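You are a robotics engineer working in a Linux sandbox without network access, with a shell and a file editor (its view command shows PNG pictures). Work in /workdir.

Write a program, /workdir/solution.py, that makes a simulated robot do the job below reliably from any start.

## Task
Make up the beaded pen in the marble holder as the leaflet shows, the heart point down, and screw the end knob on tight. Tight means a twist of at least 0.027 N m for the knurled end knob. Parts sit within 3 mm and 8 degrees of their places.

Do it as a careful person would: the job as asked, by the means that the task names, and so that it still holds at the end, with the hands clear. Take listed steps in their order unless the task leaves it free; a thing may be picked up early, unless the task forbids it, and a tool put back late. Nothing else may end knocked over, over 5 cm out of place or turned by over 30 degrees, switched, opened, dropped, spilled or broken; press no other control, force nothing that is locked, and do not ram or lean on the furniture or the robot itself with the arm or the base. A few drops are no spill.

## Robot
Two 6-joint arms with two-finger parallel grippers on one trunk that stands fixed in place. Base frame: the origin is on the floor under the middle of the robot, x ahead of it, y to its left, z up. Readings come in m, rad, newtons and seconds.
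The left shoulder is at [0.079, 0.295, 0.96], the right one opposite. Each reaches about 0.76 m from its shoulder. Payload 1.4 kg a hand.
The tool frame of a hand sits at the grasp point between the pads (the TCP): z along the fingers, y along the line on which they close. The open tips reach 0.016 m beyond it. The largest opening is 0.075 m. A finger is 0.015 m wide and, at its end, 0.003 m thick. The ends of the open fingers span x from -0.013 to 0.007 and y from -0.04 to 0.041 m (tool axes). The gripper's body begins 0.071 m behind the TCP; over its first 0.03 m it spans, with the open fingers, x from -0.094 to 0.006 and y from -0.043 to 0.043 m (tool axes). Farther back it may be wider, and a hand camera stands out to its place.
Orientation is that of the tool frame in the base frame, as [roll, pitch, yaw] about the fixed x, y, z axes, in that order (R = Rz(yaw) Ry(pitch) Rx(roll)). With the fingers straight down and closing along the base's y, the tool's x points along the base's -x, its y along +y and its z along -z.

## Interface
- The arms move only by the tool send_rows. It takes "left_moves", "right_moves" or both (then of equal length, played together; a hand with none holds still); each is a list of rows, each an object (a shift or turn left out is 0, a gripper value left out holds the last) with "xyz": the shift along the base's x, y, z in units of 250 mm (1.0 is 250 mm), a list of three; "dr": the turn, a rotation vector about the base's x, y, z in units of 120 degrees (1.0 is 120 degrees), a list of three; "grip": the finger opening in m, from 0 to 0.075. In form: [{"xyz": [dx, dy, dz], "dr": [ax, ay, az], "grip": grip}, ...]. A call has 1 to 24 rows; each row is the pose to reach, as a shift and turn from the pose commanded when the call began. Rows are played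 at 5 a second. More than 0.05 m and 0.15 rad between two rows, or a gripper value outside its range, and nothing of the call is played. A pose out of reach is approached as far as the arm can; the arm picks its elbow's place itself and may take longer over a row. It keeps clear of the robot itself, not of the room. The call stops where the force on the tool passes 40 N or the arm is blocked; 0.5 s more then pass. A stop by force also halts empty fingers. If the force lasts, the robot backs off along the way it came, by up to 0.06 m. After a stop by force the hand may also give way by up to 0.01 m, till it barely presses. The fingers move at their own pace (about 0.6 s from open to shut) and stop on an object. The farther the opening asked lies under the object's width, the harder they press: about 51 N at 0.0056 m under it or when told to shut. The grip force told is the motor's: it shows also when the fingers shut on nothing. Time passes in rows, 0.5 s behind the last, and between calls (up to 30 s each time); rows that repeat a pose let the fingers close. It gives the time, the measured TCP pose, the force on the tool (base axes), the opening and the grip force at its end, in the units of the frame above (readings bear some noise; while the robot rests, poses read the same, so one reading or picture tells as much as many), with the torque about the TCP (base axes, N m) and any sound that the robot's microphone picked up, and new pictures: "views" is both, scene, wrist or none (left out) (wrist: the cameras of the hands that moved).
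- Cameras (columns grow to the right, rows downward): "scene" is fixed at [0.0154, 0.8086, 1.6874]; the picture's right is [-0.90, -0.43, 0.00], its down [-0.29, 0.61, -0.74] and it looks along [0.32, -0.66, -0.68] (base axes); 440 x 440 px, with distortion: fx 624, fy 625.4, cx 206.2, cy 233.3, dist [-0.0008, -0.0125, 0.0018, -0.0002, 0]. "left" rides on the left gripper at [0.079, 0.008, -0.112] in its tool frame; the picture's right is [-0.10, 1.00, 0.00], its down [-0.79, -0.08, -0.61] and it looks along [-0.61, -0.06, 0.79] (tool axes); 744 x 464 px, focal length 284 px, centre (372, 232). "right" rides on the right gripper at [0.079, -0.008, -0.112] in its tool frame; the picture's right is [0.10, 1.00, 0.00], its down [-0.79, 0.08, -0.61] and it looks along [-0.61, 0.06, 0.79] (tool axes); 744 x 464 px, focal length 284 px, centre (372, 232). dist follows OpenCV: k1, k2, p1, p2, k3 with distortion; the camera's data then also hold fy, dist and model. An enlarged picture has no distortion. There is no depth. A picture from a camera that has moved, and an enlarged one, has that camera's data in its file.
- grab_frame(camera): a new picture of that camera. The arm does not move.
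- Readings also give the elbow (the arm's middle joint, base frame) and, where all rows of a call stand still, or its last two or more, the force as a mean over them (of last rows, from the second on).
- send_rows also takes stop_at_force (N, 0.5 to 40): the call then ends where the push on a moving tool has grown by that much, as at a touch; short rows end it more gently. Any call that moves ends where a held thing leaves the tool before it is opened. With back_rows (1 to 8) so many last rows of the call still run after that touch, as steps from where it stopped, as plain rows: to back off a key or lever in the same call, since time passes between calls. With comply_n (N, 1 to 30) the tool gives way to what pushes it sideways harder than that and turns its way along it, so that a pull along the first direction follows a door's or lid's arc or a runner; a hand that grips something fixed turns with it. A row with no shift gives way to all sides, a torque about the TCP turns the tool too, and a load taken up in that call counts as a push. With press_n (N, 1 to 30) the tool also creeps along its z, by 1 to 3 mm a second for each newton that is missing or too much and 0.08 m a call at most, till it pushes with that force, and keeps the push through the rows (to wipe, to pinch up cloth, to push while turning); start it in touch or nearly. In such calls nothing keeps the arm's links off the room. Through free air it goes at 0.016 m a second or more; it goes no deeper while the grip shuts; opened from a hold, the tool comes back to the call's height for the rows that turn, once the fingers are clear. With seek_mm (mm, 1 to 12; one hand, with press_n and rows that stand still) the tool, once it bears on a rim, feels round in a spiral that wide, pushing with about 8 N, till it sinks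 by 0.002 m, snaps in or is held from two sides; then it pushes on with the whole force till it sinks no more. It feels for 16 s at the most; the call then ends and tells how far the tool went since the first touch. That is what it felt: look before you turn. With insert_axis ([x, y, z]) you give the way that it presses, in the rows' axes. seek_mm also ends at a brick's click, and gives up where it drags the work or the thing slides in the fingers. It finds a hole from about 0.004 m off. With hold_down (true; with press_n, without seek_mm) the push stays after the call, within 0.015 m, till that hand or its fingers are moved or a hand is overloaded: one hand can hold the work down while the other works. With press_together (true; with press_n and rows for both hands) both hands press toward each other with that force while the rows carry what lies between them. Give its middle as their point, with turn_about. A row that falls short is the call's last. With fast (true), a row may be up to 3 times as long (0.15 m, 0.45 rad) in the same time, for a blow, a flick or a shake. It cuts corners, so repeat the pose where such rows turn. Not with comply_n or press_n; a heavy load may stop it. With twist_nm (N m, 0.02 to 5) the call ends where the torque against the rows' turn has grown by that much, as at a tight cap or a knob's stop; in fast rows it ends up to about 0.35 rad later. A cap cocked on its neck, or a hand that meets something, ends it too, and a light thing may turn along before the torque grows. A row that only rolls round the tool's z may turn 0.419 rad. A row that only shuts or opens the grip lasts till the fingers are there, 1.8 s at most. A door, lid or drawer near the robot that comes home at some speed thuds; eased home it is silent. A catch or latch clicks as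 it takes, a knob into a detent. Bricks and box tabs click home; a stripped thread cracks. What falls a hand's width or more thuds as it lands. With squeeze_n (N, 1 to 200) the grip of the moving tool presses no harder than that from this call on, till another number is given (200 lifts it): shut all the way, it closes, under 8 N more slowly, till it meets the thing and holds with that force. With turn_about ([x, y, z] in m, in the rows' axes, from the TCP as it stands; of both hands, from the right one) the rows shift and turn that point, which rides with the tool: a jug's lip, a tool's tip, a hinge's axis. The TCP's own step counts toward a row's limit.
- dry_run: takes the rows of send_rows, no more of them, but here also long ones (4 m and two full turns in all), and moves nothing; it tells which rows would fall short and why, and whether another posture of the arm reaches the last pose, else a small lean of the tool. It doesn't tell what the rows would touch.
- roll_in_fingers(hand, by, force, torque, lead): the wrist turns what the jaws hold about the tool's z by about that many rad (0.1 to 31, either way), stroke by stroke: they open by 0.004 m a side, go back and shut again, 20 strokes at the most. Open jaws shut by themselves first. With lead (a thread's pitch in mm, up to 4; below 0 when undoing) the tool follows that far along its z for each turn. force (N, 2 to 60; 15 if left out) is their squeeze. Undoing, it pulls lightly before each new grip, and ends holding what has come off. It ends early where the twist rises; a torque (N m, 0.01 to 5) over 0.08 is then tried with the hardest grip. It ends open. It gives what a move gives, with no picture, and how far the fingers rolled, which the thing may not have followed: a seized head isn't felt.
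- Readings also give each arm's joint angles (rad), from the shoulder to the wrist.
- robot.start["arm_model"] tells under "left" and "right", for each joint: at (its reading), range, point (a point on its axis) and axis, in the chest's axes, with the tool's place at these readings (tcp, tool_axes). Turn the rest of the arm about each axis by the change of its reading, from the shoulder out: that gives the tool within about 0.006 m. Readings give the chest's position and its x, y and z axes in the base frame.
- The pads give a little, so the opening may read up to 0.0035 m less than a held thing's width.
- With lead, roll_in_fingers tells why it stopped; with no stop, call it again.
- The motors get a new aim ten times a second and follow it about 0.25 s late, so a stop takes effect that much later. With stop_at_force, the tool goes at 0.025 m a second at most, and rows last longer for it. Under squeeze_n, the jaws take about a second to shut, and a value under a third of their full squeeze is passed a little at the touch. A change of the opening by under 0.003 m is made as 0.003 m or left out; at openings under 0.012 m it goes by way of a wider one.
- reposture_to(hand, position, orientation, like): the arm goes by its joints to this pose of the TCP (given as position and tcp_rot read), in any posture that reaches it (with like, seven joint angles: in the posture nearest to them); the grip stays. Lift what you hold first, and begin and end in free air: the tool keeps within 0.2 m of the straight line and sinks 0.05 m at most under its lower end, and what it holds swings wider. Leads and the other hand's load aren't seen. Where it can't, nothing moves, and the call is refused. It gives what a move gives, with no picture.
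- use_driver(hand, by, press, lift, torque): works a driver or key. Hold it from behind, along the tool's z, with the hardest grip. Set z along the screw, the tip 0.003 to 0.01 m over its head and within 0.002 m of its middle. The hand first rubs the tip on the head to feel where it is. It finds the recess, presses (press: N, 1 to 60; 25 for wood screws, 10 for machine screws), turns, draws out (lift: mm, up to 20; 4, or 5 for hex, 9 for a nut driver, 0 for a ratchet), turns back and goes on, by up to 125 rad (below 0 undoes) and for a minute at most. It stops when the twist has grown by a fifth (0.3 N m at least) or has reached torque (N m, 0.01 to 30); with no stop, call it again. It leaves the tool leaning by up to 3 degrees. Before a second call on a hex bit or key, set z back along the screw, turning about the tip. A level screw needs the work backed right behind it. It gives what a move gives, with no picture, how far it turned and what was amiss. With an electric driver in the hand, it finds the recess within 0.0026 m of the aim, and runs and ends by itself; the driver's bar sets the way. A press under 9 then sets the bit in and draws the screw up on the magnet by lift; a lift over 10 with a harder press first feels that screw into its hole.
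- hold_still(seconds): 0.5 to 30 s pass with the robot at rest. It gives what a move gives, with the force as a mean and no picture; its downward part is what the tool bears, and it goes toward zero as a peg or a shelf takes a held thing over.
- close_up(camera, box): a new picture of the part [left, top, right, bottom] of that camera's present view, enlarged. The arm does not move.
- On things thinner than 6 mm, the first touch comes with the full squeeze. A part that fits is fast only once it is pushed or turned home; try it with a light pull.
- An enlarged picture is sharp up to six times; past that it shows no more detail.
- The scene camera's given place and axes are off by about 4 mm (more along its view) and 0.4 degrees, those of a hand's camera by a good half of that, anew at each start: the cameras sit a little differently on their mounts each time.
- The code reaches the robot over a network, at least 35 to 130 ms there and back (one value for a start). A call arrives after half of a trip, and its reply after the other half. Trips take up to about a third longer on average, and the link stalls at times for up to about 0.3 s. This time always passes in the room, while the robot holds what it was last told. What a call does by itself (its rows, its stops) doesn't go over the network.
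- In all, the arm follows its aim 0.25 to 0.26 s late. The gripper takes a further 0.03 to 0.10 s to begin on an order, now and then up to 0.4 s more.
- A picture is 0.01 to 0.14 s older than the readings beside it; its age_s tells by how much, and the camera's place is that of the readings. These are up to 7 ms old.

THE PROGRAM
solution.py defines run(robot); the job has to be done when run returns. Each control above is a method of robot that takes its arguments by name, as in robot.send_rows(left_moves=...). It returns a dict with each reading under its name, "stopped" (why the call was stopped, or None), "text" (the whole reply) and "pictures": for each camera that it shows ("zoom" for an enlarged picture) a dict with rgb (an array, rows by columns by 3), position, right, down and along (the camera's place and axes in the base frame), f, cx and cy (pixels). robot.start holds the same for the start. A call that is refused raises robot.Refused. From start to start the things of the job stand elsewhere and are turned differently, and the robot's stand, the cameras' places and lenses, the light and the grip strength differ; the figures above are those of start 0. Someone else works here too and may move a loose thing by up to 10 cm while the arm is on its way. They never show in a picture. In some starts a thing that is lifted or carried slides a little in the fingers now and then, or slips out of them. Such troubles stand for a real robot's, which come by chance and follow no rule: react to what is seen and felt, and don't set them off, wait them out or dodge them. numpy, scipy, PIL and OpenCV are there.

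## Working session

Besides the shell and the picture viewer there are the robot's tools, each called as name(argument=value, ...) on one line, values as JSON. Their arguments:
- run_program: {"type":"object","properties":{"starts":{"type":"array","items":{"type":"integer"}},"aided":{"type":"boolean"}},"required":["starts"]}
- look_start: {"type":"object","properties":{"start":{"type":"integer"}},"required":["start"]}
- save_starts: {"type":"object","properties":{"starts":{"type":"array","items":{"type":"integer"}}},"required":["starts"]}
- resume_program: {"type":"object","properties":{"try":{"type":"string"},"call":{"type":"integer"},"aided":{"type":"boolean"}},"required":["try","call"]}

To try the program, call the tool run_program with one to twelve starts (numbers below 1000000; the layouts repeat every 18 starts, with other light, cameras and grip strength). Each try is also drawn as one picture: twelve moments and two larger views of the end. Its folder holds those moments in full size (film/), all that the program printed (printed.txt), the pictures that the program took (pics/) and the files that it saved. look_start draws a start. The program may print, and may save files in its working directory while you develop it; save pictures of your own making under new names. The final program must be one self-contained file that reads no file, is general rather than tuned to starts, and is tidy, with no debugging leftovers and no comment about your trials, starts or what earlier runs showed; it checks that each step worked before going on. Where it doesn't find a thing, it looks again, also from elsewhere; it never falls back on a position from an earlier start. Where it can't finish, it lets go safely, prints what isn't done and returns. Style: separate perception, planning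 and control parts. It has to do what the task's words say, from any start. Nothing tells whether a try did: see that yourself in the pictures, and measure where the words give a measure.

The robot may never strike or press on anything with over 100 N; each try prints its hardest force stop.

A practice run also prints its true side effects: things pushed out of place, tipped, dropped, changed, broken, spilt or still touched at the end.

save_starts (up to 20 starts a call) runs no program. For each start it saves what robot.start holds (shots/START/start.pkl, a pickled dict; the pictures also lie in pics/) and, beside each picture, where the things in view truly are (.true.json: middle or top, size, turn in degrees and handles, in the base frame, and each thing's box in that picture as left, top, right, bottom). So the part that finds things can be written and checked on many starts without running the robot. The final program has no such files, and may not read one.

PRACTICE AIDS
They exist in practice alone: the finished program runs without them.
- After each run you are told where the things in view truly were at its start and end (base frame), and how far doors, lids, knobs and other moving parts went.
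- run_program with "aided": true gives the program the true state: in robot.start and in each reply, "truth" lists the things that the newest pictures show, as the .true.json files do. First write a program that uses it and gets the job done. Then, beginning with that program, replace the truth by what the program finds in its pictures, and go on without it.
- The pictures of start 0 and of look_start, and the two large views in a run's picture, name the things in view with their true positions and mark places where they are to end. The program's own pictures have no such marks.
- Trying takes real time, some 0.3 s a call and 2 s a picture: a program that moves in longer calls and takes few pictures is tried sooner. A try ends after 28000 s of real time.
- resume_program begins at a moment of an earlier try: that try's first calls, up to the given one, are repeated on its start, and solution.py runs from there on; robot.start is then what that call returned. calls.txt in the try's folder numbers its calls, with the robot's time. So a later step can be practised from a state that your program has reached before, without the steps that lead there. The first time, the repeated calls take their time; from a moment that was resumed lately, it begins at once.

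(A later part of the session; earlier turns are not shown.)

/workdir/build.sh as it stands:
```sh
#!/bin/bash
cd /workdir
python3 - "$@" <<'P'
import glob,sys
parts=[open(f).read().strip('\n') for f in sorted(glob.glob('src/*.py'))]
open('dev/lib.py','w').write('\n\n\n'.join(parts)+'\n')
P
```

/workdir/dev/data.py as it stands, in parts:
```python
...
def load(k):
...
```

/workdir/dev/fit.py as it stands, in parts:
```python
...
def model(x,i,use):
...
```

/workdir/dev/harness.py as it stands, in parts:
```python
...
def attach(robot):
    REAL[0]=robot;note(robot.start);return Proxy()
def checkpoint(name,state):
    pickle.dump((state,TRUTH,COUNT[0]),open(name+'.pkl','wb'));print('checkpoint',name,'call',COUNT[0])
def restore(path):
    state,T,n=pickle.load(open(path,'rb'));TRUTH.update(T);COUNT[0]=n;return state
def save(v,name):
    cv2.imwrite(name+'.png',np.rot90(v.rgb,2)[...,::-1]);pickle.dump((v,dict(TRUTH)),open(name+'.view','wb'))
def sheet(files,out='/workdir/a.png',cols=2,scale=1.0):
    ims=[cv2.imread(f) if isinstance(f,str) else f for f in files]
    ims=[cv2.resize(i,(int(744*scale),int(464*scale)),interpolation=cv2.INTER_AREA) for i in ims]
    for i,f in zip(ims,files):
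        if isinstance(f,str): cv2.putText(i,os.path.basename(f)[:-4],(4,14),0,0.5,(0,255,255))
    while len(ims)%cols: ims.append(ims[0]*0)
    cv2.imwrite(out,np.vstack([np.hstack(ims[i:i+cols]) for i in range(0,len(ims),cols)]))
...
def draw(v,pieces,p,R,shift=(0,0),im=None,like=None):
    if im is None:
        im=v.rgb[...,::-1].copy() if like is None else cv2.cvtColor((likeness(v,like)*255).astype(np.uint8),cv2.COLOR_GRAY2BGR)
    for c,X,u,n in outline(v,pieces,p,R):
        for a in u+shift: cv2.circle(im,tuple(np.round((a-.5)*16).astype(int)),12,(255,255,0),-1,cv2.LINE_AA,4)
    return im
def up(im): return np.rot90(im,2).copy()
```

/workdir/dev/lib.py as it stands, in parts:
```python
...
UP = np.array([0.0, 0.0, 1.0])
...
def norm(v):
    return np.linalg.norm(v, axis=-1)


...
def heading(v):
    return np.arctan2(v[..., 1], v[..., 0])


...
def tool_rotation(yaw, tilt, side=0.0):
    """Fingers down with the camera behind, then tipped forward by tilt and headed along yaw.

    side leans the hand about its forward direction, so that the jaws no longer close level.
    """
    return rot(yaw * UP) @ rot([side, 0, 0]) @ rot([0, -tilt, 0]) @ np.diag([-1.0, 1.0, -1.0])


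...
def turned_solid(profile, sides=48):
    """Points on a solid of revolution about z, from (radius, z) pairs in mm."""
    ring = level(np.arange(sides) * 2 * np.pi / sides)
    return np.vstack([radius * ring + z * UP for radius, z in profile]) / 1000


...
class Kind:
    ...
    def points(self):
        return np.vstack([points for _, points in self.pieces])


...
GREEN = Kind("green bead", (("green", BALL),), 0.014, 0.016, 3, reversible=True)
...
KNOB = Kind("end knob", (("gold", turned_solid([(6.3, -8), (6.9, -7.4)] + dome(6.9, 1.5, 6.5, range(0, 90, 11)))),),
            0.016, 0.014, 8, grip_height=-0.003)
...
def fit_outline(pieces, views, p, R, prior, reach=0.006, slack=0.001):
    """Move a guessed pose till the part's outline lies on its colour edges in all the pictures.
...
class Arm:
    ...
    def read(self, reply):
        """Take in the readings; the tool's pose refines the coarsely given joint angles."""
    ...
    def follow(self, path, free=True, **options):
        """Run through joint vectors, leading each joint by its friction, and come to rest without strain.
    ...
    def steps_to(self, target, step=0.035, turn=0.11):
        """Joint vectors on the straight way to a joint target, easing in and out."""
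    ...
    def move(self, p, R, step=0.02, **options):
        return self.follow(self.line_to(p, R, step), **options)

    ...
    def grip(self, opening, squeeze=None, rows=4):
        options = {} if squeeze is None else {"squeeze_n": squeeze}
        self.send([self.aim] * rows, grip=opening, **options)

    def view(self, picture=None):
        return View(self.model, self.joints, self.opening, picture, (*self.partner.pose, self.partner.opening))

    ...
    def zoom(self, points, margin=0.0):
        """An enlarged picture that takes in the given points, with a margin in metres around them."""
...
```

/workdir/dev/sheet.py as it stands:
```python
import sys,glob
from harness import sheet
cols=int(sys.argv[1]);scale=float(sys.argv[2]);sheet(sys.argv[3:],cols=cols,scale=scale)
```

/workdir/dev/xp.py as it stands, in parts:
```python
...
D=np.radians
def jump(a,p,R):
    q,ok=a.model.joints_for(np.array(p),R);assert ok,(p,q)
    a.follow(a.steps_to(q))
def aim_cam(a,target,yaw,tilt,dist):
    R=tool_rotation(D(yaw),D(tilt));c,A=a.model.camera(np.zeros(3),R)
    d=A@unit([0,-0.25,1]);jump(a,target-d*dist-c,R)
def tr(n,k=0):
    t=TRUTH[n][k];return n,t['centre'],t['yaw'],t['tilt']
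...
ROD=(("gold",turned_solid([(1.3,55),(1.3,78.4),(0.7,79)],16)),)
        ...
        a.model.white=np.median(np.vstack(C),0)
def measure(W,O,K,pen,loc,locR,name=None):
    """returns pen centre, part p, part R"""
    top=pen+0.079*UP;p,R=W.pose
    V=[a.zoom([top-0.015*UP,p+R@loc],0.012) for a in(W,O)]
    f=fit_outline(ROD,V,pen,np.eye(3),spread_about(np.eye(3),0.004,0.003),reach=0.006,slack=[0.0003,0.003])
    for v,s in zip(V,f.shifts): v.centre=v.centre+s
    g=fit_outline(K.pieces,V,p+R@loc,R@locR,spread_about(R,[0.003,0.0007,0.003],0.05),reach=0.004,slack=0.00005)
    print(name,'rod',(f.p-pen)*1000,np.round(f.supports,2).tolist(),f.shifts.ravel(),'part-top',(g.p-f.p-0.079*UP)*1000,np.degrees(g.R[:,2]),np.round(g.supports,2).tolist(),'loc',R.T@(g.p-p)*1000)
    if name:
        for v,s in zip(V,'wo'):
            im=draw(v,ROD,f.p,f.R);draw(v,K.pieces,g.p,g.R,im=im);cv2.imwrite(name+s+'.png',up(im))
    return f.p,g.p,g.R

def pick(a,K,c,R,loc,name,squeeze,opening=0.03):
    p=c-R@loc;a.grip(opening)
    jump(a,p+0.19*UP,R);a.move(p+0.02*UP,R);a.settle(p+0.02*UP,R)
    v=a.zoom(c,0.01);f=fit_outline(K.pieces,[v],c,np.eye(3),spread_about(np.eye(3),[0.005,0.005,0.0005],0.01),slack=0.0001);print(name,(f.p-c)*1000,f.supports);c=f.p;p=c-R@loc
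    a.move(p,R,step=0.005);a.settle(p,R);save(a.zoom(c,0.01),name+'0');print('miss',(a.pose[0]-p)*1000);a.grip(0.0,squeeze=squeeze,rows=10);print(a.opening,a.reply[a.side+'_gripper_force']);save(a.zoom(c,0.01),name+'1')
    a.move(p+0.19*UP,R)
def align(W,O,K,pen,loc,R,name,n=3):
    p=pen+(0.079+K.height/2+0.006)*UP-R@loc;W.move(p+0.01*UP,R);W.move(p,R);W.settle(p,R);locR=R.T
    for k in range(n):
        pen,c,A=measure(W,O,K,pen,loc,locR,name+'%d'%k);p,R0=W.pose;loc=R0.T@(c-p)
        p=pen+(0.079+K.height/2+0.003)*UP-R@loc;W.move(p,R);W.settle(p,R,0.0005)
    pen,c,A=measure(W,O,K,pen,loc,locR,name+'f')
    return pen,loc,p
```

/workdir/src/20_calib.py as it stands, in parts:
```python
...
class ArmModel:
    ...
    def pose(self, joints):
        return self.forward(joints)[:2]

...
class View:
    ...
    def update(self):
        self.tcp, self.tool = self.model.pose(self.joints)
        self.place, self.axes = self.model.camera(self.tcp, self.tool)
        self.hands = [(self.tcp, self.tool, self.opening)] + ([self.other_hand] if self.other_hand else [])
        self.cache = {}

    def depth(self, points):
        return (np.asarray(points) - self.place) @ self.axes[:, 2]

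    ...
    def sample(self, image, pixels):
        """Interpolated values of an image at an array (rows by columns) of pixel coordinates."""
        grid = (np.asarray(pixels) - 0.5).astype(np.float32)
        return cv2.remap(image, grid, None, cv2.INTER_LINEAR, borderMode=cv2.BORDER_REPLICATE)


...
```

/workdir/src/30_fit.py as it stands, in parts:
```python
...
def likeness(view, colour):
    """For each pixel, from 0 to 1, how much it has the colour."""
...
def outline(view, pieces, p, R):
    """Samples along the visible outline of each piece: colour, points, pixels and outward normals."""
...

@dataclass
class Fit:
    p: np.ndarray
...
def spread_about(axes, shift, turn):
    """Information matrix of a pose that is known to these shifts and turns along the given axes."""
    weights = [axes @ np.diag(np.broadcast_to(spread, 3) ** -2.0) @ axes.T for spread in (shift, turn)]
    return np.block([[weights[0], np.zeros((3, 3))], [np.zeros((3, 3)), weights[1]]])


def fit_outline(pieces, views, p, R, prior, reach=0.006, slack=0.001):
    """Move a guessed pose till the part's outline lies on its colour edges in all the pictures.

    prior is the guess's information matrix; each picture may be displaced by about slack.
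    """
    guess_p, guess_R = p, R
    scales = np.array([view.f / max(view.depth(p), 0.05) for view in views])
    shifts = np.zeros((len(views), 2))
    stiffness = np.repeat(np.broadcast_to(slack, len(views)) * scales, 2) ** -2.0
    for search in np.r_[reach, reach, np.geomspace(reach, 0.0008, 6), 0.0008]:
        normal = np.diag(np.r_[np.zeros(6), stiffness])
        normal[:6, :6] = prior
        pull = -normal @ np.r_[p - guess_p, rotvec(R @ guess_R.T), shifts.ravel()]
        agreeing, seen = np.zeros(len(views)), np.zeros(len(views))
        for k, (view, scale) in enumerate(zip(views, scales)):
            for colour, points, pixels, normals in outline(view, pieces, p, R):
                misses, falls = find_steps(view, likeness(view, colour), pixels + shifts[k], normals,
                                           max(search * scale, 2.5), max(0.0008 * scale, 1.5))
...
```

View /workdir/a.png

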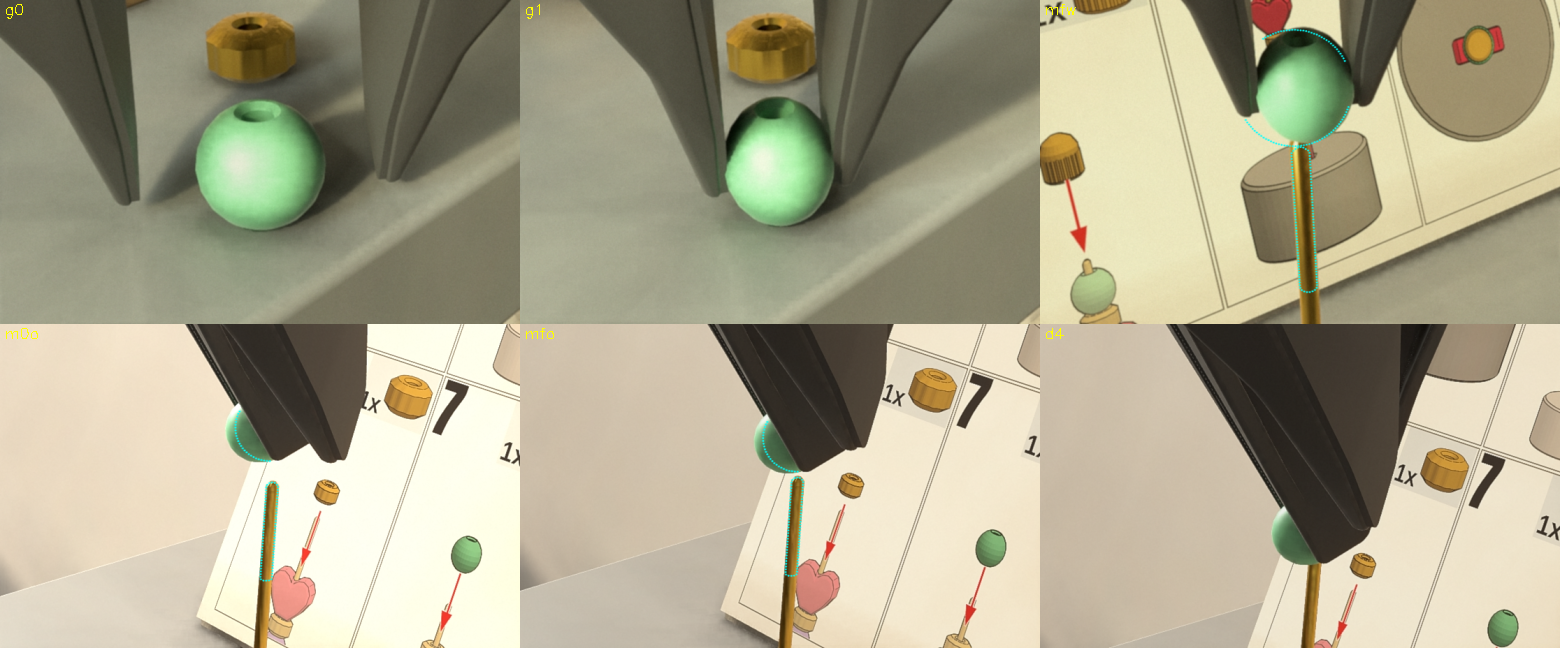

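```bash
cd /workdir; python3 - <<'E'
s=open('/workdir/dev/xp.py').read()
s=s.replace("g=fit_outline(K.pieces,V,p+R@loc,R@locR,","K=squashed(K,locR,W.opening);g=fit_outline(K.pieces,V,p+R@loc,R@locR,")
s=s.replace("    a.follow(a.steps_to(q))\n","    st=a.follow(a.steps_to(q))\n    if st or norm(a.pose[0]-p)>0.01: print('SHORT',st,(a.pose[0]-p)*1000,a.reply['text'][:600])\n")
s=s.replace("cv2.imwrite(name+s+'.png',up(im))","save(v,name+s);cv2.imwrite(name+s+'.png',up(im))")
s=s.replace("a.grip(0.0,squeeze=squeeze,rows=10)","a.grip(to,squeeze=squeeze,rows=10)").replace("opening=0.03):","opening=0.03,to=0.0):")
s+='''
import dataclasses
def squashed(K,locR,opening):
    if K.colour=='gold': return K
    y=locR[1];S=np.eye(3)-max(0,1-opening/K.width)*np.outer(y,y)
    return dataclasses.replace(K,pieces=tuple((c,P@S) for c,P in K.pieces))
'''
open('/workdir/dev/xp.py','w').write(s)
E
cat > solution.py <<'E'
import sys
sys.path.insert(0,'/workdir/dev')
from xp import *
def run(robot):
    attach(robot);L,Rt,off,pen=restore('/workdir/runs/017_start3/pen.pkl');top=pen+0.079*UP
    c=np.array([0.365,0.039,0.747])+off;R=tool_rotation(heading(c-L.model.chain.points[0]),D(30));loc=np.array([0.0035,0,0.011])
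    pick(L,GREEN,c,R,loc,'g',1);print(tr('green bead'))
    R=tool_rotation(D(-25),D(30));L.move(top+0.03*UP,R);aim_cam(Rt,top,30,45,0.25)
    pen,loc,p=align(L,Rt,GREEN,pen,loc,R,'m')
    for d in(0.004,0.008,0.012,0.02,0.04,0.06):
        L.move(p-d*UP,R,step=0.003,free=False);print(d,(L.pose[0]-p+d*UP)*1000,L.reply['left_force']);save(Rt.zoom(L.pose[0],0.03),'d%d'%(d*1000));print(tr('green bead'),tr('pen barrel'))
        if (L.pose[0]-p)[2]+d>0.005: return
    L.grip(0.026,rows=6);save(Rt.zoom(L.pose[0],0.03),'e');print(tr('green bead'),tr('pen barrel'))
    p,R=L.pose;L.move(p-0.05*R[:,2]+0.02*UP,R);L.move(p-0.06*R[:,2]+0.08*UP,R)
    checkpoint('green',(L,Rt,off,pen))
    c=np.array([0.497,0.216,0.748])+off;R=tool_rotation(D(-25),D(25));loc=np.array([0.003,0,0.009])
    pick(L,KNOB,c,R,loc,'k',6);print(tr('knurled end knob'))
    pen,loc,p=align(L,Rt,KNOB,pen,loc,R,'n');print(tr('knurled end knob'),tr('pen barrel'))
    checkpoint('knob',(L,Rt,off,pen,loc,p,R))
E
sed -n 80,90p runs/017_start3/calls.txt | cut -c1-300
```

```text
80 154.4 s send_rows
81 154.5 s close_up
82 158.4 s send_rows
83 158.4 s close_up
84 161.7 s send_rows
85 164.9 s send_rows
86 167.5 s send_rows
87 168.9 s send_rows
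88 170.3 s send_rows
89 170.4 s close_up
90 170.4 s close_up
```

resume_program(try="017_start3", call=71, aided=true)

```text
start 3: the program ran to its end; ended at 202 s after 50 calls; force stops 0; side effects: bp green is still touched; bp green does not stay where it was left; picture: runs/018_start3/film.png
truly, at the start (base frame, m): marble pen holder middle [0.486, 0.095, 0.762], turned 9.0 degrees; pen barrel middle [0.421, 0.284, 0.761], turned 95.0 degrees; purple bead middle [0.57, -0.102, 0.747], turned 118.0 degrees; gold spacer middle [0.469, 0.174, 0.744], turned -113.0 degrees; heart bead middle [0.574, 0.023, 0.75], turned 65.0 degrees; gold spacer middle [0.398, 0.009, 0.744], turned 2.0 degrees; green bead middle [0.365, 0.039, 0.747], turned -165.0 degrees; knurled end knob middle [0.497, 0.216, 0.748], turned 128.0 degrees; washi dispenser middle [0.487, -0.22, 0.78], turned -90.0 degrees; bead board middle [0.485, -0.06, 0.748], turned -90.0 degrees; pen rest middle [0.419, 0.313, 0.75], turned -85.0 degrees
truly, at the end (base frame, m): marble pen holder middle [0.486, 0.095, 0.762], turned 9.0 degrees; pen barrel middle [0.486, 0.095, 0.827], turned -52.0 degrees; gold spacer middle [0.469, 0.174, 0.744], turned -113.0 degrees; heart bead middle [0.574, 0.023, 0.75], turned 65.0 degrees; gold spacer middle [0.398, 0.009, 0.744], turned 2.0 degrees; green bead middle [0.485, 0.095, 0.891], turned -148.0 degrees; knurled end knob middle [0.497, 0.216, 0.748], turned 128.0 degrees; leaflet middle [0.704, 0.09, 0.883], turned -90.0 degrees; bead board middle [0.485, -0.06, 0.748], turned -90.0 degrees; pen rest middle [0.419, 0.313, 0.75], turned -85.0 degrees; washi dispenser middle [0.487, -0.22, 0.78], turned -90.0 degrees
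g [0.9 0.6 0.4] [np.float64(1.0)]
miss [ 0.2  0.  -0.2]
0.0144 1.7
('green bead', [0.363, 0.041, 0.936], -164.0, 1)
m0 rod [-1.4 -0.2  0.9] [0.92, 0.93] [ -0.   -0.1 -26.4  -3.9] part-top [-0.6  1.6 12.3] [ 0.4  0.8 57.3] [0.68, 0.35] loc [4.4 0.3 8.6]
m1 rod [0.3 1.2 0.2] [0.95, 0.93] [  0.1  -0.1 -32.2  -8.3] part-top [-2.3  0.3 10.4] [-0.3 -0.5 57.3] [0.52, 0.98] loc [6.2 0.7 6.8]
m2 rod [-0.4 -0.3 -0.3] [0.92, 0.93] [ -0.   -0.2 -33.9   0.3] part-top [ 0.7  0.2 10.5] [-0.3 -0.1 57.3] [0.41, 0.84] loc [6.4 0.5 7.1]
mf rod [0.1 0.1 0.2] [0.91, 0.93] [  0.   -0.2 -34.4  -1.6] part-top [-0.4 -0.3  9.7] [-0.2 -0.1 57.3] [0.47, 0.98] loc [6.8 0.3 7. ]
0.004 [-0.3  0.   0.5] [2.0, -1.3, 1.7]
('green bead', [0.485, 0.095, 0.912], -148.0, 0) ('pen barrel', [0.486, 0.095, 0.827], -52.0, 0)
0.008 [-0.9  0.3 -0.8] [0.3, -0.6, -0.3]
('green bead', [0.485, 0.095, 0.907], -148.0, 0) ('pen barrel', [0.486, 0.096, 0.827], -52.0, 0)
0.012 [-1.   0.4 -1.3] [-0.2, 0.0, 0.4]
('green bead', [0.485, 0.096, 0.902], -148.0, 0) ('pen barrel', [0.486, 0.096, 0.827], -52.0, 0)
0.02 [-0.7  0.2 -3.7] [-3.1, 1.4, -1.0]
('green bead', [0.485, 0.095, 0.892], -148.0, 0) ('pen barrel', [0.486, 0.096, 0.827], -52.0, 0)
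0.04 [-0.8  0.3 15.8] [-0.6, 0.9, -0.6]
('green bead', [0.485, 0.095, 0.891], -148.0, 0) ('pen barrel', [0.486, 0.095, 0.827], -52.0, 0)
```

```bash
cd /workdir/runs/018_start3; tail -8 calls.txt; python3 ../../dev/sheet.py 3 0.7 g1.png m0w.png mfw.png m0o.png m1o.png mfo.png d12.png d20.png d40.png
```

```text
114 197.6 s send_rows
115 197.7 s close_up
116 199.3 s send_rows
117 199.4 s close_up
118 201.5 s send_rows
119 201.5 s close_up
120 202.4 s send_rows
121 202.5 s close_up
```

View /workdir/a.png

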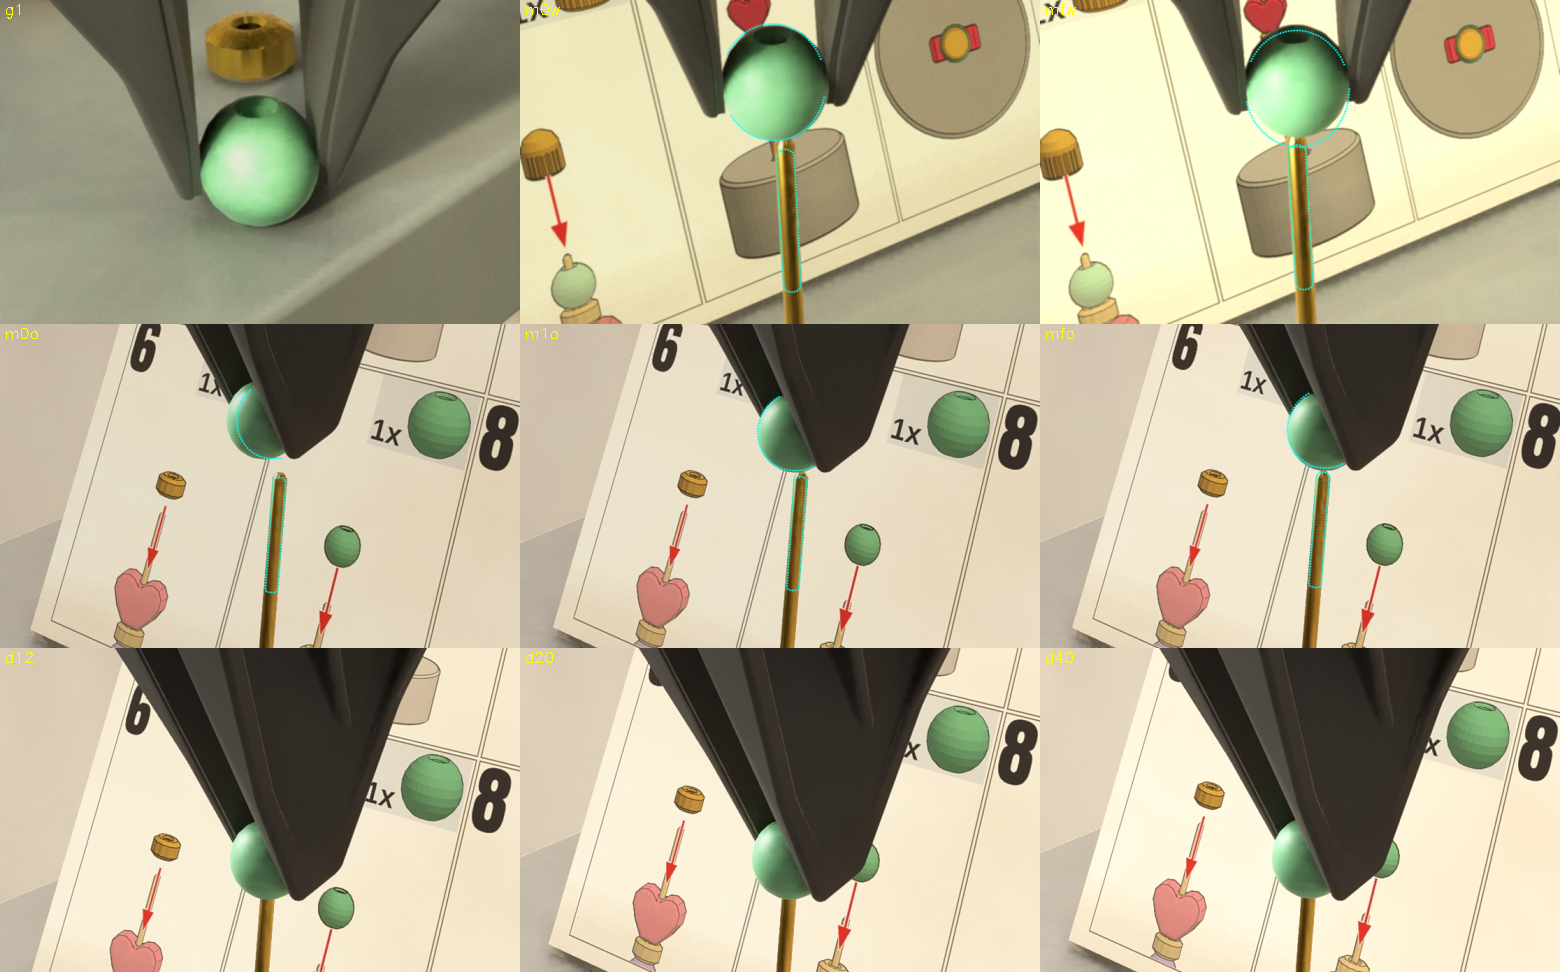

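```bash
cd /workdir; python3 - <<'E'
s=open('/workdir/solution.py').read()
s=s.replace("L.move(p-d*UP,R,step=0.003,free=False);print(d,","st=L.move(p-d*UP,R,step=0.003,free=False)\n        if st or (L.pose[0]-p)[2]+d>0.005:\n            print('STOP',st,L.reply['text'][:700]);Rt.move(Rt.pose[0]+[-0.05,-0.05,0],Rt.pose[1]);print(L.move(p-d*UP,R,step=0.003,free=False))\n        print(d,")
open('/workdir/solution.py','w').write(s)
E
```

```text
(no output)
```

resume_program(try="017_start3", call=71, aided=true)

```text
start 3: the program ran to its end; ended at 208 s after 53 calls; force stops 0; side effects: bp green is still touched; picture: runs/019_start3/film.png
truly, at the start (base frame, m): marble pen holder middle [0.486, 0.095, 0.762], turned 9.0 degrees; pen barrel middle [0.421, 0.284, 0.761], turned 95.0 degrees; purple bead middle [0.57, -0.102, 0.747], turned 118.0 degrees; gold spacer middle [0.469, 0.174, 0.744], turned -113.0 degrees; heart bead middle [0.574, 0.023, 0.75], turned 65.0 degrees; gold spacer middle [0.398, 0.009, 0.744], turned 2.0 degrees; green bead middle [0.365, 0.039, 0.747], turned -165.0 degrees; knurled end knob middle [0.497, 0.216, 0.748], turned 128.0 degrees; washi dispenser middle [0.487, -0.22, 0.78], turned -90.0 degrees; bead board middle [0.485, -0.06, 0.748], turned -90.0 degrees; pen rest middle [0.419, 0.313, 0.75], turned -85.0 degrees
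truly, at the end (base frame, m): marble pen holder middle [0.486, 0.095, 0.762], turned 9.0 degrees; pen barrel middle [0.485, 0.096, 0.827], turned -51.0 degrees; purple bead middle [0.57, -0.102, 0.747], turned 118.0 degrees; gold spacer middle [0.469, 0.174, 0.744], turned -113.0 degrees; heart bead middle [0.574, 0.023, 0.75], turned 65.0 degrees; gold spacer middle [0.398, 0.009, 0.744], turned 2.0 degrees; green bead middle [0.484, 0.097, 0.885], turned -137.0 degrees; knurled end knob middle [0.497, 0.216, 0.748], turned 128.0 degrees; leaflet middle [0.704, 0.09, 0.883], turned -90.0 degrees; bead board middle [0.485, -0.06, 0.748], turned -90.0 degrees; pen rest middle [0.419, 0.313, 0.75], turned -85.0 degrees; washi dispenser middle [0.487, -0.22, 0.78], turned -90.0 degrees
g [1.5 0.8 0.5] [np.float64(1.0)]
miss [-0.1 -0.8  0.4]
0.0144 1.9
('green bead', [0.365, 0.04, 0.937], -162.0, 5)
m0 rod [-1.   0.2  0.9] [0.92, 0.95] [  0.   -0.1 -25.5  -4.3] part-top [-2.7  1.7 13.3] [ 0.8  0.4 57.3] [0.66, 0.32] loc [5.1 0.1 8.3]
m1 rod [-0.6  0.4  0.2] [0.92, 0.95] [  0.   -0.2 -30.2  -3.8] part-top [-2.3  1.  11.1] [-0.2  0.4 57.3] [0.54, 1.0] loc [7.  0.2 5.9]
m2 rod [-0.4  0.2 -0.3] [0.92, 0.94] [  0.   -0.2 -33.7   0.7] part-top [ 0.1 -0.3 10.3] [-0.2  0.6 57.3] [0.56, 1.0] loc [7.3 0.  5.8]
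mf rod [ 0.3 -0.1  0.5] [0.92, 0.93] [  0.   -0.1 -31.8  -4.4] part-top [-0.1 -0.1  9.7] [-0.2  0.3 57.3] [0.54, 1.0] loc [7.3 0.1 5.8]
0.004 [-0.8  0.1 -1.9] [0.4, 0.3, 0.2]
('green bead', [0.485, 0.096, 0.909], -146.0, 5) ('pen barrel', [0.486, 0.096, 0.827], -52.0, 0)
0.008 [-0.4 -0.1  1.8] [0.4, 0.3, -0.1]
('green bead', [0.486, 0.096, 0.909], -146.0, 5) ('pen barrel', [0.486, 0.096, 0.827], -52.0, 0)
0.012 [-0.7  0.1 -1.7] [-1.0, 1.0, -0.4]
('green bead', [0.486, 0.096, 0.901], -146.0, 5) ('pen barrel', [0.486, 0.096, 0.827], -52.0, 0)
0.02 [-1.1  0.3 -2.9] [-2.0, 0.8, -1.1]
('green bead', [0.485, 0.096, 0.892], -137.0, 3) ('pen barrel', [0.486, 0.096, 0.827], -51.0, 0)
STOP None time: 203.4
left_position: [0.487, 0.0979, 0.9002]
left_tcp_rot: [-3.105, 0.503, 2.761]
left_force: [1.4, -0.5, 1.3]
left_moment: [-0.01, 0.03, -0.01]
left_grip_width: 0.0144
left_gripper_force: 3.1
left_joint angles: [0.433, 0.513, 0.0, 1.531, 0.593, 1.559, 0.045]
left_elbow: [0.196, 0.237, 1.1898]
left hand out of reach, approached as far as the arm can: row 1 (row 1: the arm would meet the other arm; short by 0.005 m and 0.0 rad)
right_position: [0.3969, 0.0588, 0.9832]
right_tcp_rot: [-3.138, 0.848, -2.595]
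right_force: [-0.2, -0.5, -0.4]
right_moment: [-0.03, 0.01, 0.05]
right_grip_width: 0.0749
right_gripper_force: 0.0
right_joint angles: [0.881, 0.297, 0.0, 1.656, 0.368, 1.822, 0.227]
None
0.04 [-2.2  0.7 10.8] [2.0, 0.0, 0.3]
('green bead', [0.484, 0.097, 0.885], -137.0, 3) ('pen barrel', [0.485, 0.096, 0.827], -51.0, 2)
```

```bash
cd /workdir
cat > solution.py <<'E'
import sys
sys.path.insert(0,'/workdir/dev')
from xp import *
def run(robot):
    attach(robot);L,Rt,off,pen=restore('/workdir/runs/017_start3/pen.pkl');top=pen+0.079*UP
    c=np.array([0.497,0.216,0.748])+off;R=tool_rotation(D(-25),D(25));loc=np.array([0.003,0,0.009])
    pick(L,KNOB,c,R,loc,'k',5);print(tr('knurled end knob'))
    L.move(top+0.03*UP,R);aim_cam(Rt,top,35,45,0.32)
    pen,loc,p=align(L,Rt,KNOB,pen,loc,R,'n');print(tr('knurled end knob'),tr('pen barrel'))
    checkpoint('knob',(L,Rt,off,pen,loc,p,R))
    for d in(0.003,0.005,0.007,0.009,0.012):
        L.move(p-d*UP,R,step=0.002,free=False);print(d,(L.pose[0]-p+d*UP)*1000,L.reply['left_force'],L.reply['text'].split('left_elbow')[1].split('right_pos')[0][20:]);save(Rt.zoom(top,0.02),'d%d'%(d*1000));print(tr('knurled end knob'),tr('pen barrel'))
    checkpoint('on',(L,Rt,off,pen,loc,p,R))
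    L.grip(0.024,rows=6);save(Rt.zoom(top,0.02),'e');print(tr('knurled end knob'),tr('pen barrel'))
    L.grip(0.024,rows=10);save(Rt.zoom(top,0.02),'e2');print(tr('knurled end knob'),tr('pen barrel'))
E
```

```text
(no output)
```

resume_program(try="017_start3", call=71, aided=true)

```text
start 3: the program ran to its end; ended at 201 s after 48 calls; force stops 0; side effects: none; picture: runs/020_start3/film.png
truly, at the start (base frame, m): marble pen holder middle [0.486, 0.095, 0.762], turned 9.0 degrees; pen barrel middle [0.421, 0.284, 0.761], turned 95.0 degrees; purple bead middle [0.57, -0.102, 0.747], turned 118.0 degrees; gold spacer middle [0.469, 0.174, 0.744], turned -113.0 degrees; heart bead middle [0.574, 0.023, 0.75], turned 65.0 degrees; gold spacer middle [0.398, 0.009, 0.744], turned 2.0 degrees; green bead middle [0.365, 0.039, 0.747], turned -165.0 degrees; knurled end knob middle [0.497, 0.216, 0.748], turned 128.0 degrees; washi dispenser middle [0.487, -0.22, 0.78], turned -90.0 degrees; bead board middle [0.485, -0.06, 0.748], turned -90.0 degrees; pen rest middle [0.419, 0.313, 0.75], turned -85.0 degrees
truly, at the end (base frame, m): marble pen holder middle [0.486, 0.095, 0.762], turned 9.0 degrees; pen barrel middle [0.488, 0.095, 0.827], turned -51.0 degrees; purple bead middle [0.57, -0.102, 0.747], turned 118.0 degrees; gold spacer middle [0.469, 0.174, 0.744], turned -113.0 degrees; heart bead middle [0.574, 0.023, 0.75], turned 65.0 degrees; gold spacer middle [0.398, 0.009, 0.744], turned 2.0 degrees; green bead middle [0.365, 0.039, 0.747], turned -165.0 degrees; knurled end knob middle [0.398, 0.113, 0.748], turned 98.0 degrees; leaflet middle [0.704, 0.09, 0.883], turned -90.0 degrees; bead board middle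 [0.485, -0.06, 0.748], turned -90.0 degrees; pen rest middle [0.419, 0.313, 0.75], turned -85.0 degrees; washi dispenser middle [0.487, -0.22, 0.78], turned -90.0 degrees
k [ 1.1  2.5 -0.9] [np.float64(0.993103448275862)]
miss [-0.2 -0.1 -0.4]
0.0132 6.6
('knurled end knob', [0.495, 0.218, 0.936], 128.0, 1)
n0 rod [-0.2 -0.   0.5] [0.91, 0.96] [ -0.2  -0.1 -18.   -2.9] part-top [-0.6  0.3 14.6] [-0.6  2.  57.3] [0.95, 0.38] loc [3.3 0.1 8.1]
n1 rod [-1.2  0.7 -1.4] [0.91, 0.96] [ -0.3  -0.3 -25.7   5.7] part-top [ 1.1 -0.8 12.2] [-2.5  2.1 57.2] [0.9, 0.21] loc [3.3 0.1 8.3]
n2 rod [-0.3 -0.2 -2.2] [0.9, 0.91] [ -0.3  -0.3 -26.1   5.4] part-top [-0.5  0.5 13.7] [-3.2  1.6 57.2] [0.94, 0.13] loc [3.6 0.1 7.8]
nf rod [ 0.1  0.6 -1.6] [0.9, 0.91] [ -0.4  -0.3 -24.    5.2] part-top [-0.  -0.5 12.9] [-3.3  2.  57.2] [0.91, 0.21] loc [3.5 0.1 7.9]
('knurled end knob', [0.482, 0.097, 0.914], 128.0, 2) ('pen barrel', [0.486, 0.096, 0.827], -51.0, 0)
checkpoint knob call 105
0.003 [ 1.3 -0.3  3.4] [0.0, 0.1, 0.8] 84]

('knurled end knob', [0.484, 0.097, 0.914], 128.0, 3) ('pen barrel', [0.487, 0.096, 0.827], -51.0, 0)
0.005 [ 4.  -1.7  4.3] [-1.5, 0.4, 1.5] 84]

('knurled end knob', [0.487, 0.095, 0.913], 129.0, 9) ('pen barrel', [0.488, 0.095, 0.827], -51.0, 2)
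0.007 [ 4.7 -1.8  6. ] [-1.4, 1.7, 1.0] 84]

('knurled end knob', [0.488, 0.095, 0.913], 129.0, 8) ('pen barrel', [0.488, 0.095, 0.827], -51.0, 2)
0.009 [ 5.5 -2.1  7.7] [0.1, 0.4, 0.6] 84]

('knurled end knob', [0.488, 0.095, 0.913], 129.0, 8) ('pen barrel', [0.489, 0.095, 0.827], -51.0, 3)
0.012 [ 7.5 -3.   9.6] [-2.3, 0.9, 0.5] 84]

('knurled end knob', [0.49, 0.094, 0.913], 130.0, 6) ('pen barrel', [0.489, 0.094, 0.827], -51.0, 3)
checkpoint on call 115
('knurled end knob', [0.398, 0.113, 0.748], 98.0, 0) ('pen barrel', [0.488, 0.095, 0.827], -51.0, 2)
('knurled end knob', [0.398, 0.113, 0.748], 98.0, 0) ('pen barrel', [0.488, 0.095, 0.827], -51.0, 2)
```

```bash
cd /workdir/runs/020_start3; python3 ../../dev/sheet.py 3 0.7 k0.png k1.png n0w.png nfw.png n0o.png nfo.png d3.png d7.png d12.png
```

```text
(no output)
```

View /workdir/a.png

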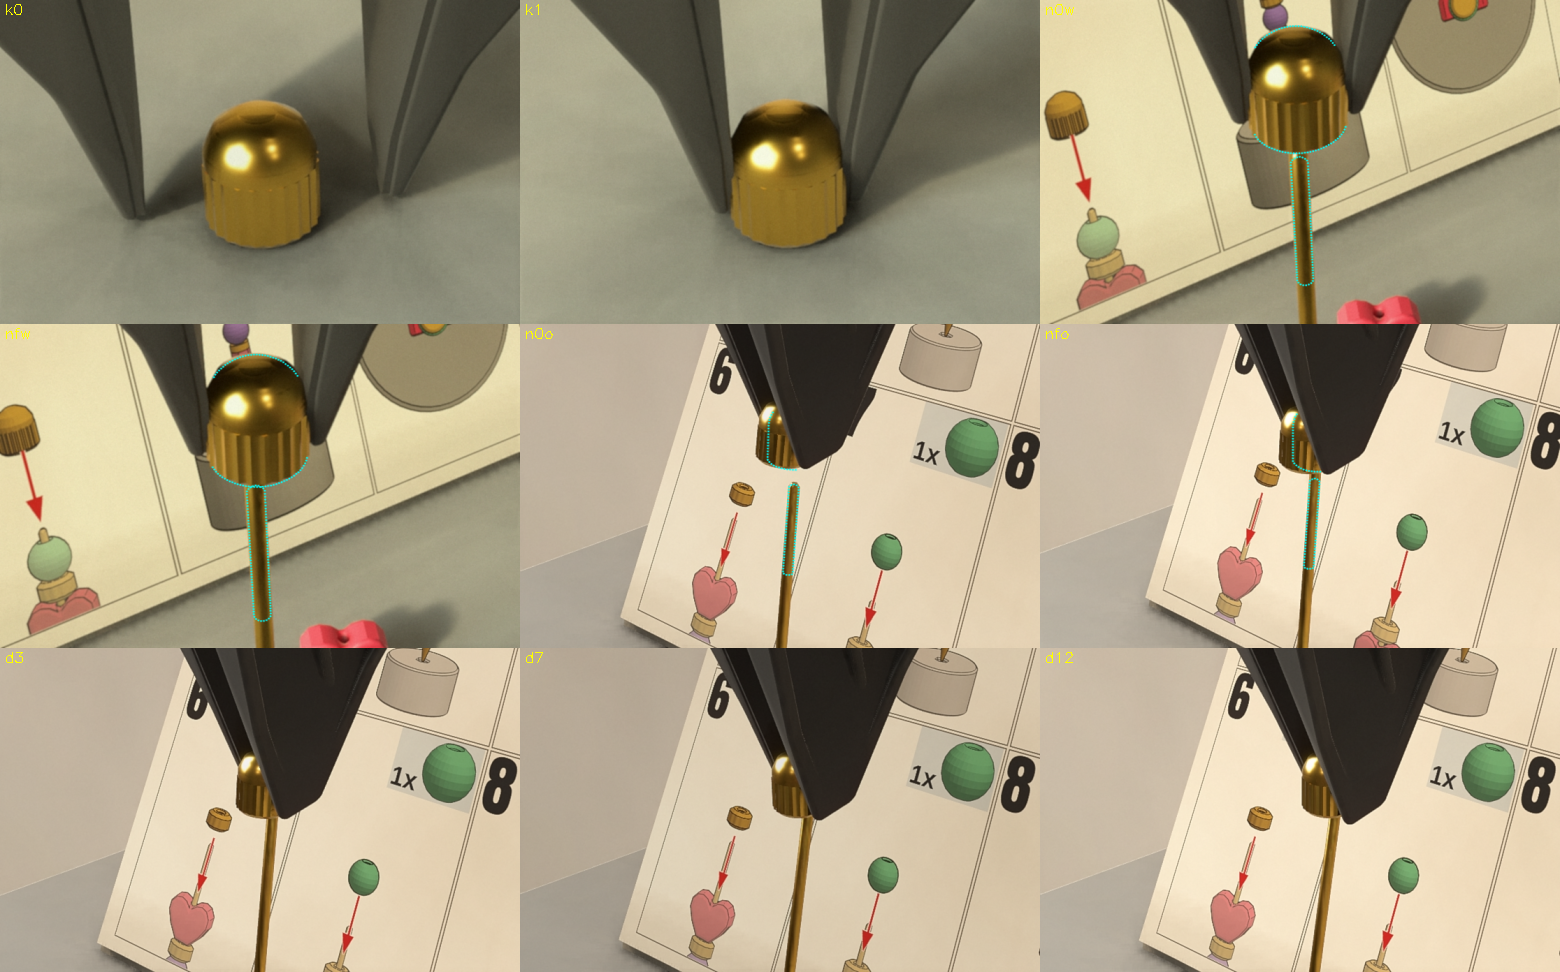

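```bash
cd /workdir
python3 - <<'E'
s=open('/workdir/src/30_fit.py').read()
s=s.replace('''@dataclass
class Fit:''','''def best_shift(view, pieces, p, R, reach):
    """The displacement in pixels, within about reach metres, at which the outline finds most of its colour edge."""
    scale = view.f / max(view.depth(p), 0.05)
    steps = np.arange(-reach, reach + 1e-6, 0.0005) * scale
    shifts = np.stack(np.meshgrid(steps, steps), -1).reshape(-1, 1, 2)
    scores, count = np.zeros(len(shifts)), 0
    for colour, _, pixels, normals in outline(view, pieces, p, R):
        image = cv2.GaussianBlur(likeness(view, colour), None, 0.0003 * scale)
        every = max(1, len(pixels) // 40)
        inner, outer = (view.sample(image, shifts + (pixels + side * 0.0006 * scale * normals)[::every])
                        for side in (-1, 1))
        scores += every * np.clip(inner - 2 * outer, -0.2, 0.5).sum(1)
        count += len(pixels)
    return shifts[np.argmax(scores - 0.04 * count * (norm(shifts[:, 0]) / steps[-1]) ** 2), 0]


@dataclass
class Fit:''')
s=s.replace("def fit_outline(pieces, views, p, R, prior, reach=0.006, slack=0.001):","def fit_outline(pieces, views, p, R, prior, reach=0.006, slack=0.001):")
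s=s.replace('''    shifts = np.zeros((len(views), 2))
''','''    shifts = np.array([best_shift(view, pieces, p, R, reach) for view in views])
''')
s=s.replace("for search in np.r_[reach, reach, np.geomspace(reach, 0.0008, 6), 0.0008]:","for search in (0.002, 0.002, 0.0016, 0.0012, 0.001, 0.0008, 0.0008):")
open('/workdir/src/30_fit.py','w').write(s)
s=open('/workdir/dev/xp.py').read()
a=s.index('def measure');b=s.index('def pick')
s=s[:a]+'''ROD=(("gold",turned_solid([(1.3,45),(1.3,78.4),(0.7,79)],16)),)
def measure_views(V,K,pen,penR,loc,locR,name=None):
    p,R=V[0].tcp,V[0].tool
    K=squashed(K,locR,V[0].opening);g=fit_outline(K.pieces,V,p+R@loc,R@locR,spread_about(R,[0.002,0.0007,0.002],0.03),reach=0.007,slack=[0.0002,0.004])
    for v,s in zip(V,g.shifts): v.centre=v.centre+s
    f=fit_outline(ROD,V,pen,penR,spread_about(np.eye(3),0.005,0.02),reach=0.006,slack=0.00005)
    top=f.p+0.079*f.R[:,2]
    print(name,'part',np.round(g.supports,2).tolist(),g.shifts.ravel(),'loc',R.T@(g.p-p)*1000,np.degrees(g.R[:2,2]),'rod',np.round(f.supports,2).tolist(),np.degrees(f.R[:2,2]),'part-top',(g.p-top)*1000)
    ims=[]
    for v,s in zip(V,'wo'):
        im=draw(v,ROD,f.p,f.R);draw(v,K.pieces,g.p,g.R,im=im);ims.append(up(im))
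    return top-0.079*UP,g.p,g.R,ims
def measure(W,O,K,pen,loc,locR,name=None):
    top=pen+0.079*UP;p,R=W.pose
    V=[a.zoom([top-0.03*UP,p+R@loc],0.012) for a in(W,O)]
    for v,s in zip(V,'wo'): save(v,name+s)
    *out,ims=measure_views(V,K,pen,np.eye(3),loc,locR,name)
    for im,s in zip(ims,'wo'): cv2.imwrite(name+s+'.png',im)
    return out
'''+s[b:]
open('/workdir/dev/xp.py','w').write(s)
E
./build.sh; cat > dev/m1.py <<'E'
from xp import *
ims=[]
for run,pre,K,loc in(('018','m',GREEN,[0.0035,0,0.011]),('019','m',GREEN,[0.0035,0,0.011]),('020','n',KNOB,[0.003,0,0.009])):
    for k in '012f':
        V=[]
        for s in 'wo':
            v,T=pickle.load(open(f'/workdir/runs/{run}_start3/{pre}{k}{s}.view','rb'));v.update();V.append(v)
        pen=np.array([0.4825,0.100,0.8235])
        t0=time.time();r=measure_views(V,K,pen,np.eye(3),np.array(loc),V[0].tool.T,run+k)
        n='green bead' if K is GREEN else 'knurled end knob';print('      truth',(np.array(T[n][0]['centre'])-T['pen barrel'][0]['centre']-0.079*UP)*1000,round(time.time()-t0,2))
        if k in '0f': ims+=[i[40:350,124:620] for i in r[3]]
sheet(ims,cols=4,scale=0.55)
E
python3 dev/m1.py
```

```text
0180 part [0.89, 1.0] [-0.1 -0.  40.9 17. ] loc [ 2.  -0.  13.2] [-0.1 -0. ] rod [0.98, 0.97] [ 0.7 -0.2] part-top [-3.2  2.9 12.5]
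      truth [-3.  3. 12.] 0.28
0181 part [0.95, 1.0] [-0.2 -0.1 46.5 20.8] loc [ 1.6 -0.1 13.9] [-0.  -0.2] rod [0.99, 0.96] [ 0.7 -0.1] part-top [-3.3  0.3 11.7]
      truth [-3.  0. 10.] 0.28
0182 part [0.86, 1.0] [-0.  -0.  43.2 12.7] loc [ 1.9  0.  13.4] [-0.1  0. ] rod [1.0, 0.97] [ 0.8 -0.1] part-top [ 0.2  0.3 10. ]
      truth [ 0.  0. 10.] 0.27
018f part [0.94, 1.0] [-0.2 -0.  47.7 14.9] loc [ 1.6 -0.1 13.9] [-0.2 -0.2] rod [0.99, 0.97] [ 0.6 -0.2] part-top [-0.8 -0.1 10.3]
      truth [0. 0. 9.] 0.26
0190 part [0.94, 1.0] [-0.1 -0.  36.9 12.8] loc [ 2.6 -0.  12.1] [-0.4 -0.4] rod [0.99, 0.97] [ 0.7 -0.2] part-top [-4.9  3.  13.7]
      truth [-5.  3. 13.] 0.27
0191 part [0.96, 1.0] [-0.1 -0.  42.7 14.6] loc [ 2.5 -0.  12.3] [-0.4 -0.6] rod [0.98, 0.96] [ 0.7 -0.2] part-top [-2.7  1.3 11.8]
      truth [-2.  1. 10.] 0.23
0192 part [0.93, 1.0] [-0.1 -0.  42.8 13.2] loc [ 2.5  0.  12.1] [-0.2 -0.4] rod [0.99, 0.98] [ 0.7 -0.2] part-top [0.  0.1 9.9]
      truth [ 0.  0. 10.] 0.19
019f part [0.93, 1.0] [-0.1 -0.  43.4 12.7] loc [ 2.5 -0.  12.2] [-0.3 -0.6] rod [0.97, 0.95] [ 0.7 -0.2] part-top [-0.3  0.2 10.1]
      truth [0. 0. 9.] 0.23
0200 part [0.97, 0.96] [-0.1 -0.  26.6 13.1] loc [ 1.7 -0.1 10.7] [ 0.1 -0.7] rod [0.93, 0.95] [ 0.8 -0.1] part-top [-3.7  1.7 16.5]
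      truth [-3.  2. 15.] 0.13
0201 part [0.9, 1.0] [-0.1  0.  32.   6.3] loc [ 1.8 -0.1 10.6] [ 0.2 -0.5] rod [0.93, 0.97] [ 0.8 -0.1] part-top [-2.9  1.2 13.9]
      truth [-2.  1. 11.] 0.13
0202 part [0.93, 1.0] [-0.1  0.  34.3  6.4] loc [ 1.8 -0.1 10.5] [ 0.2 -0.5] rod [0.9, 0.94] [0.9 0. ] part-top [-4.6  2.5 14.4]
      truth [-4.  3. 10.] 0.13
020f part [0.91, 1.0] [-0.1  0.  30.1  6.6] loc [ 1.8 -0.1 10.5] [-0.3 -0.3] rod [0.94, 0.97] [0.7 0.3] part-top [-3.4  1.  14.5]
      truth [-4.  1.  8.] 0.18
```

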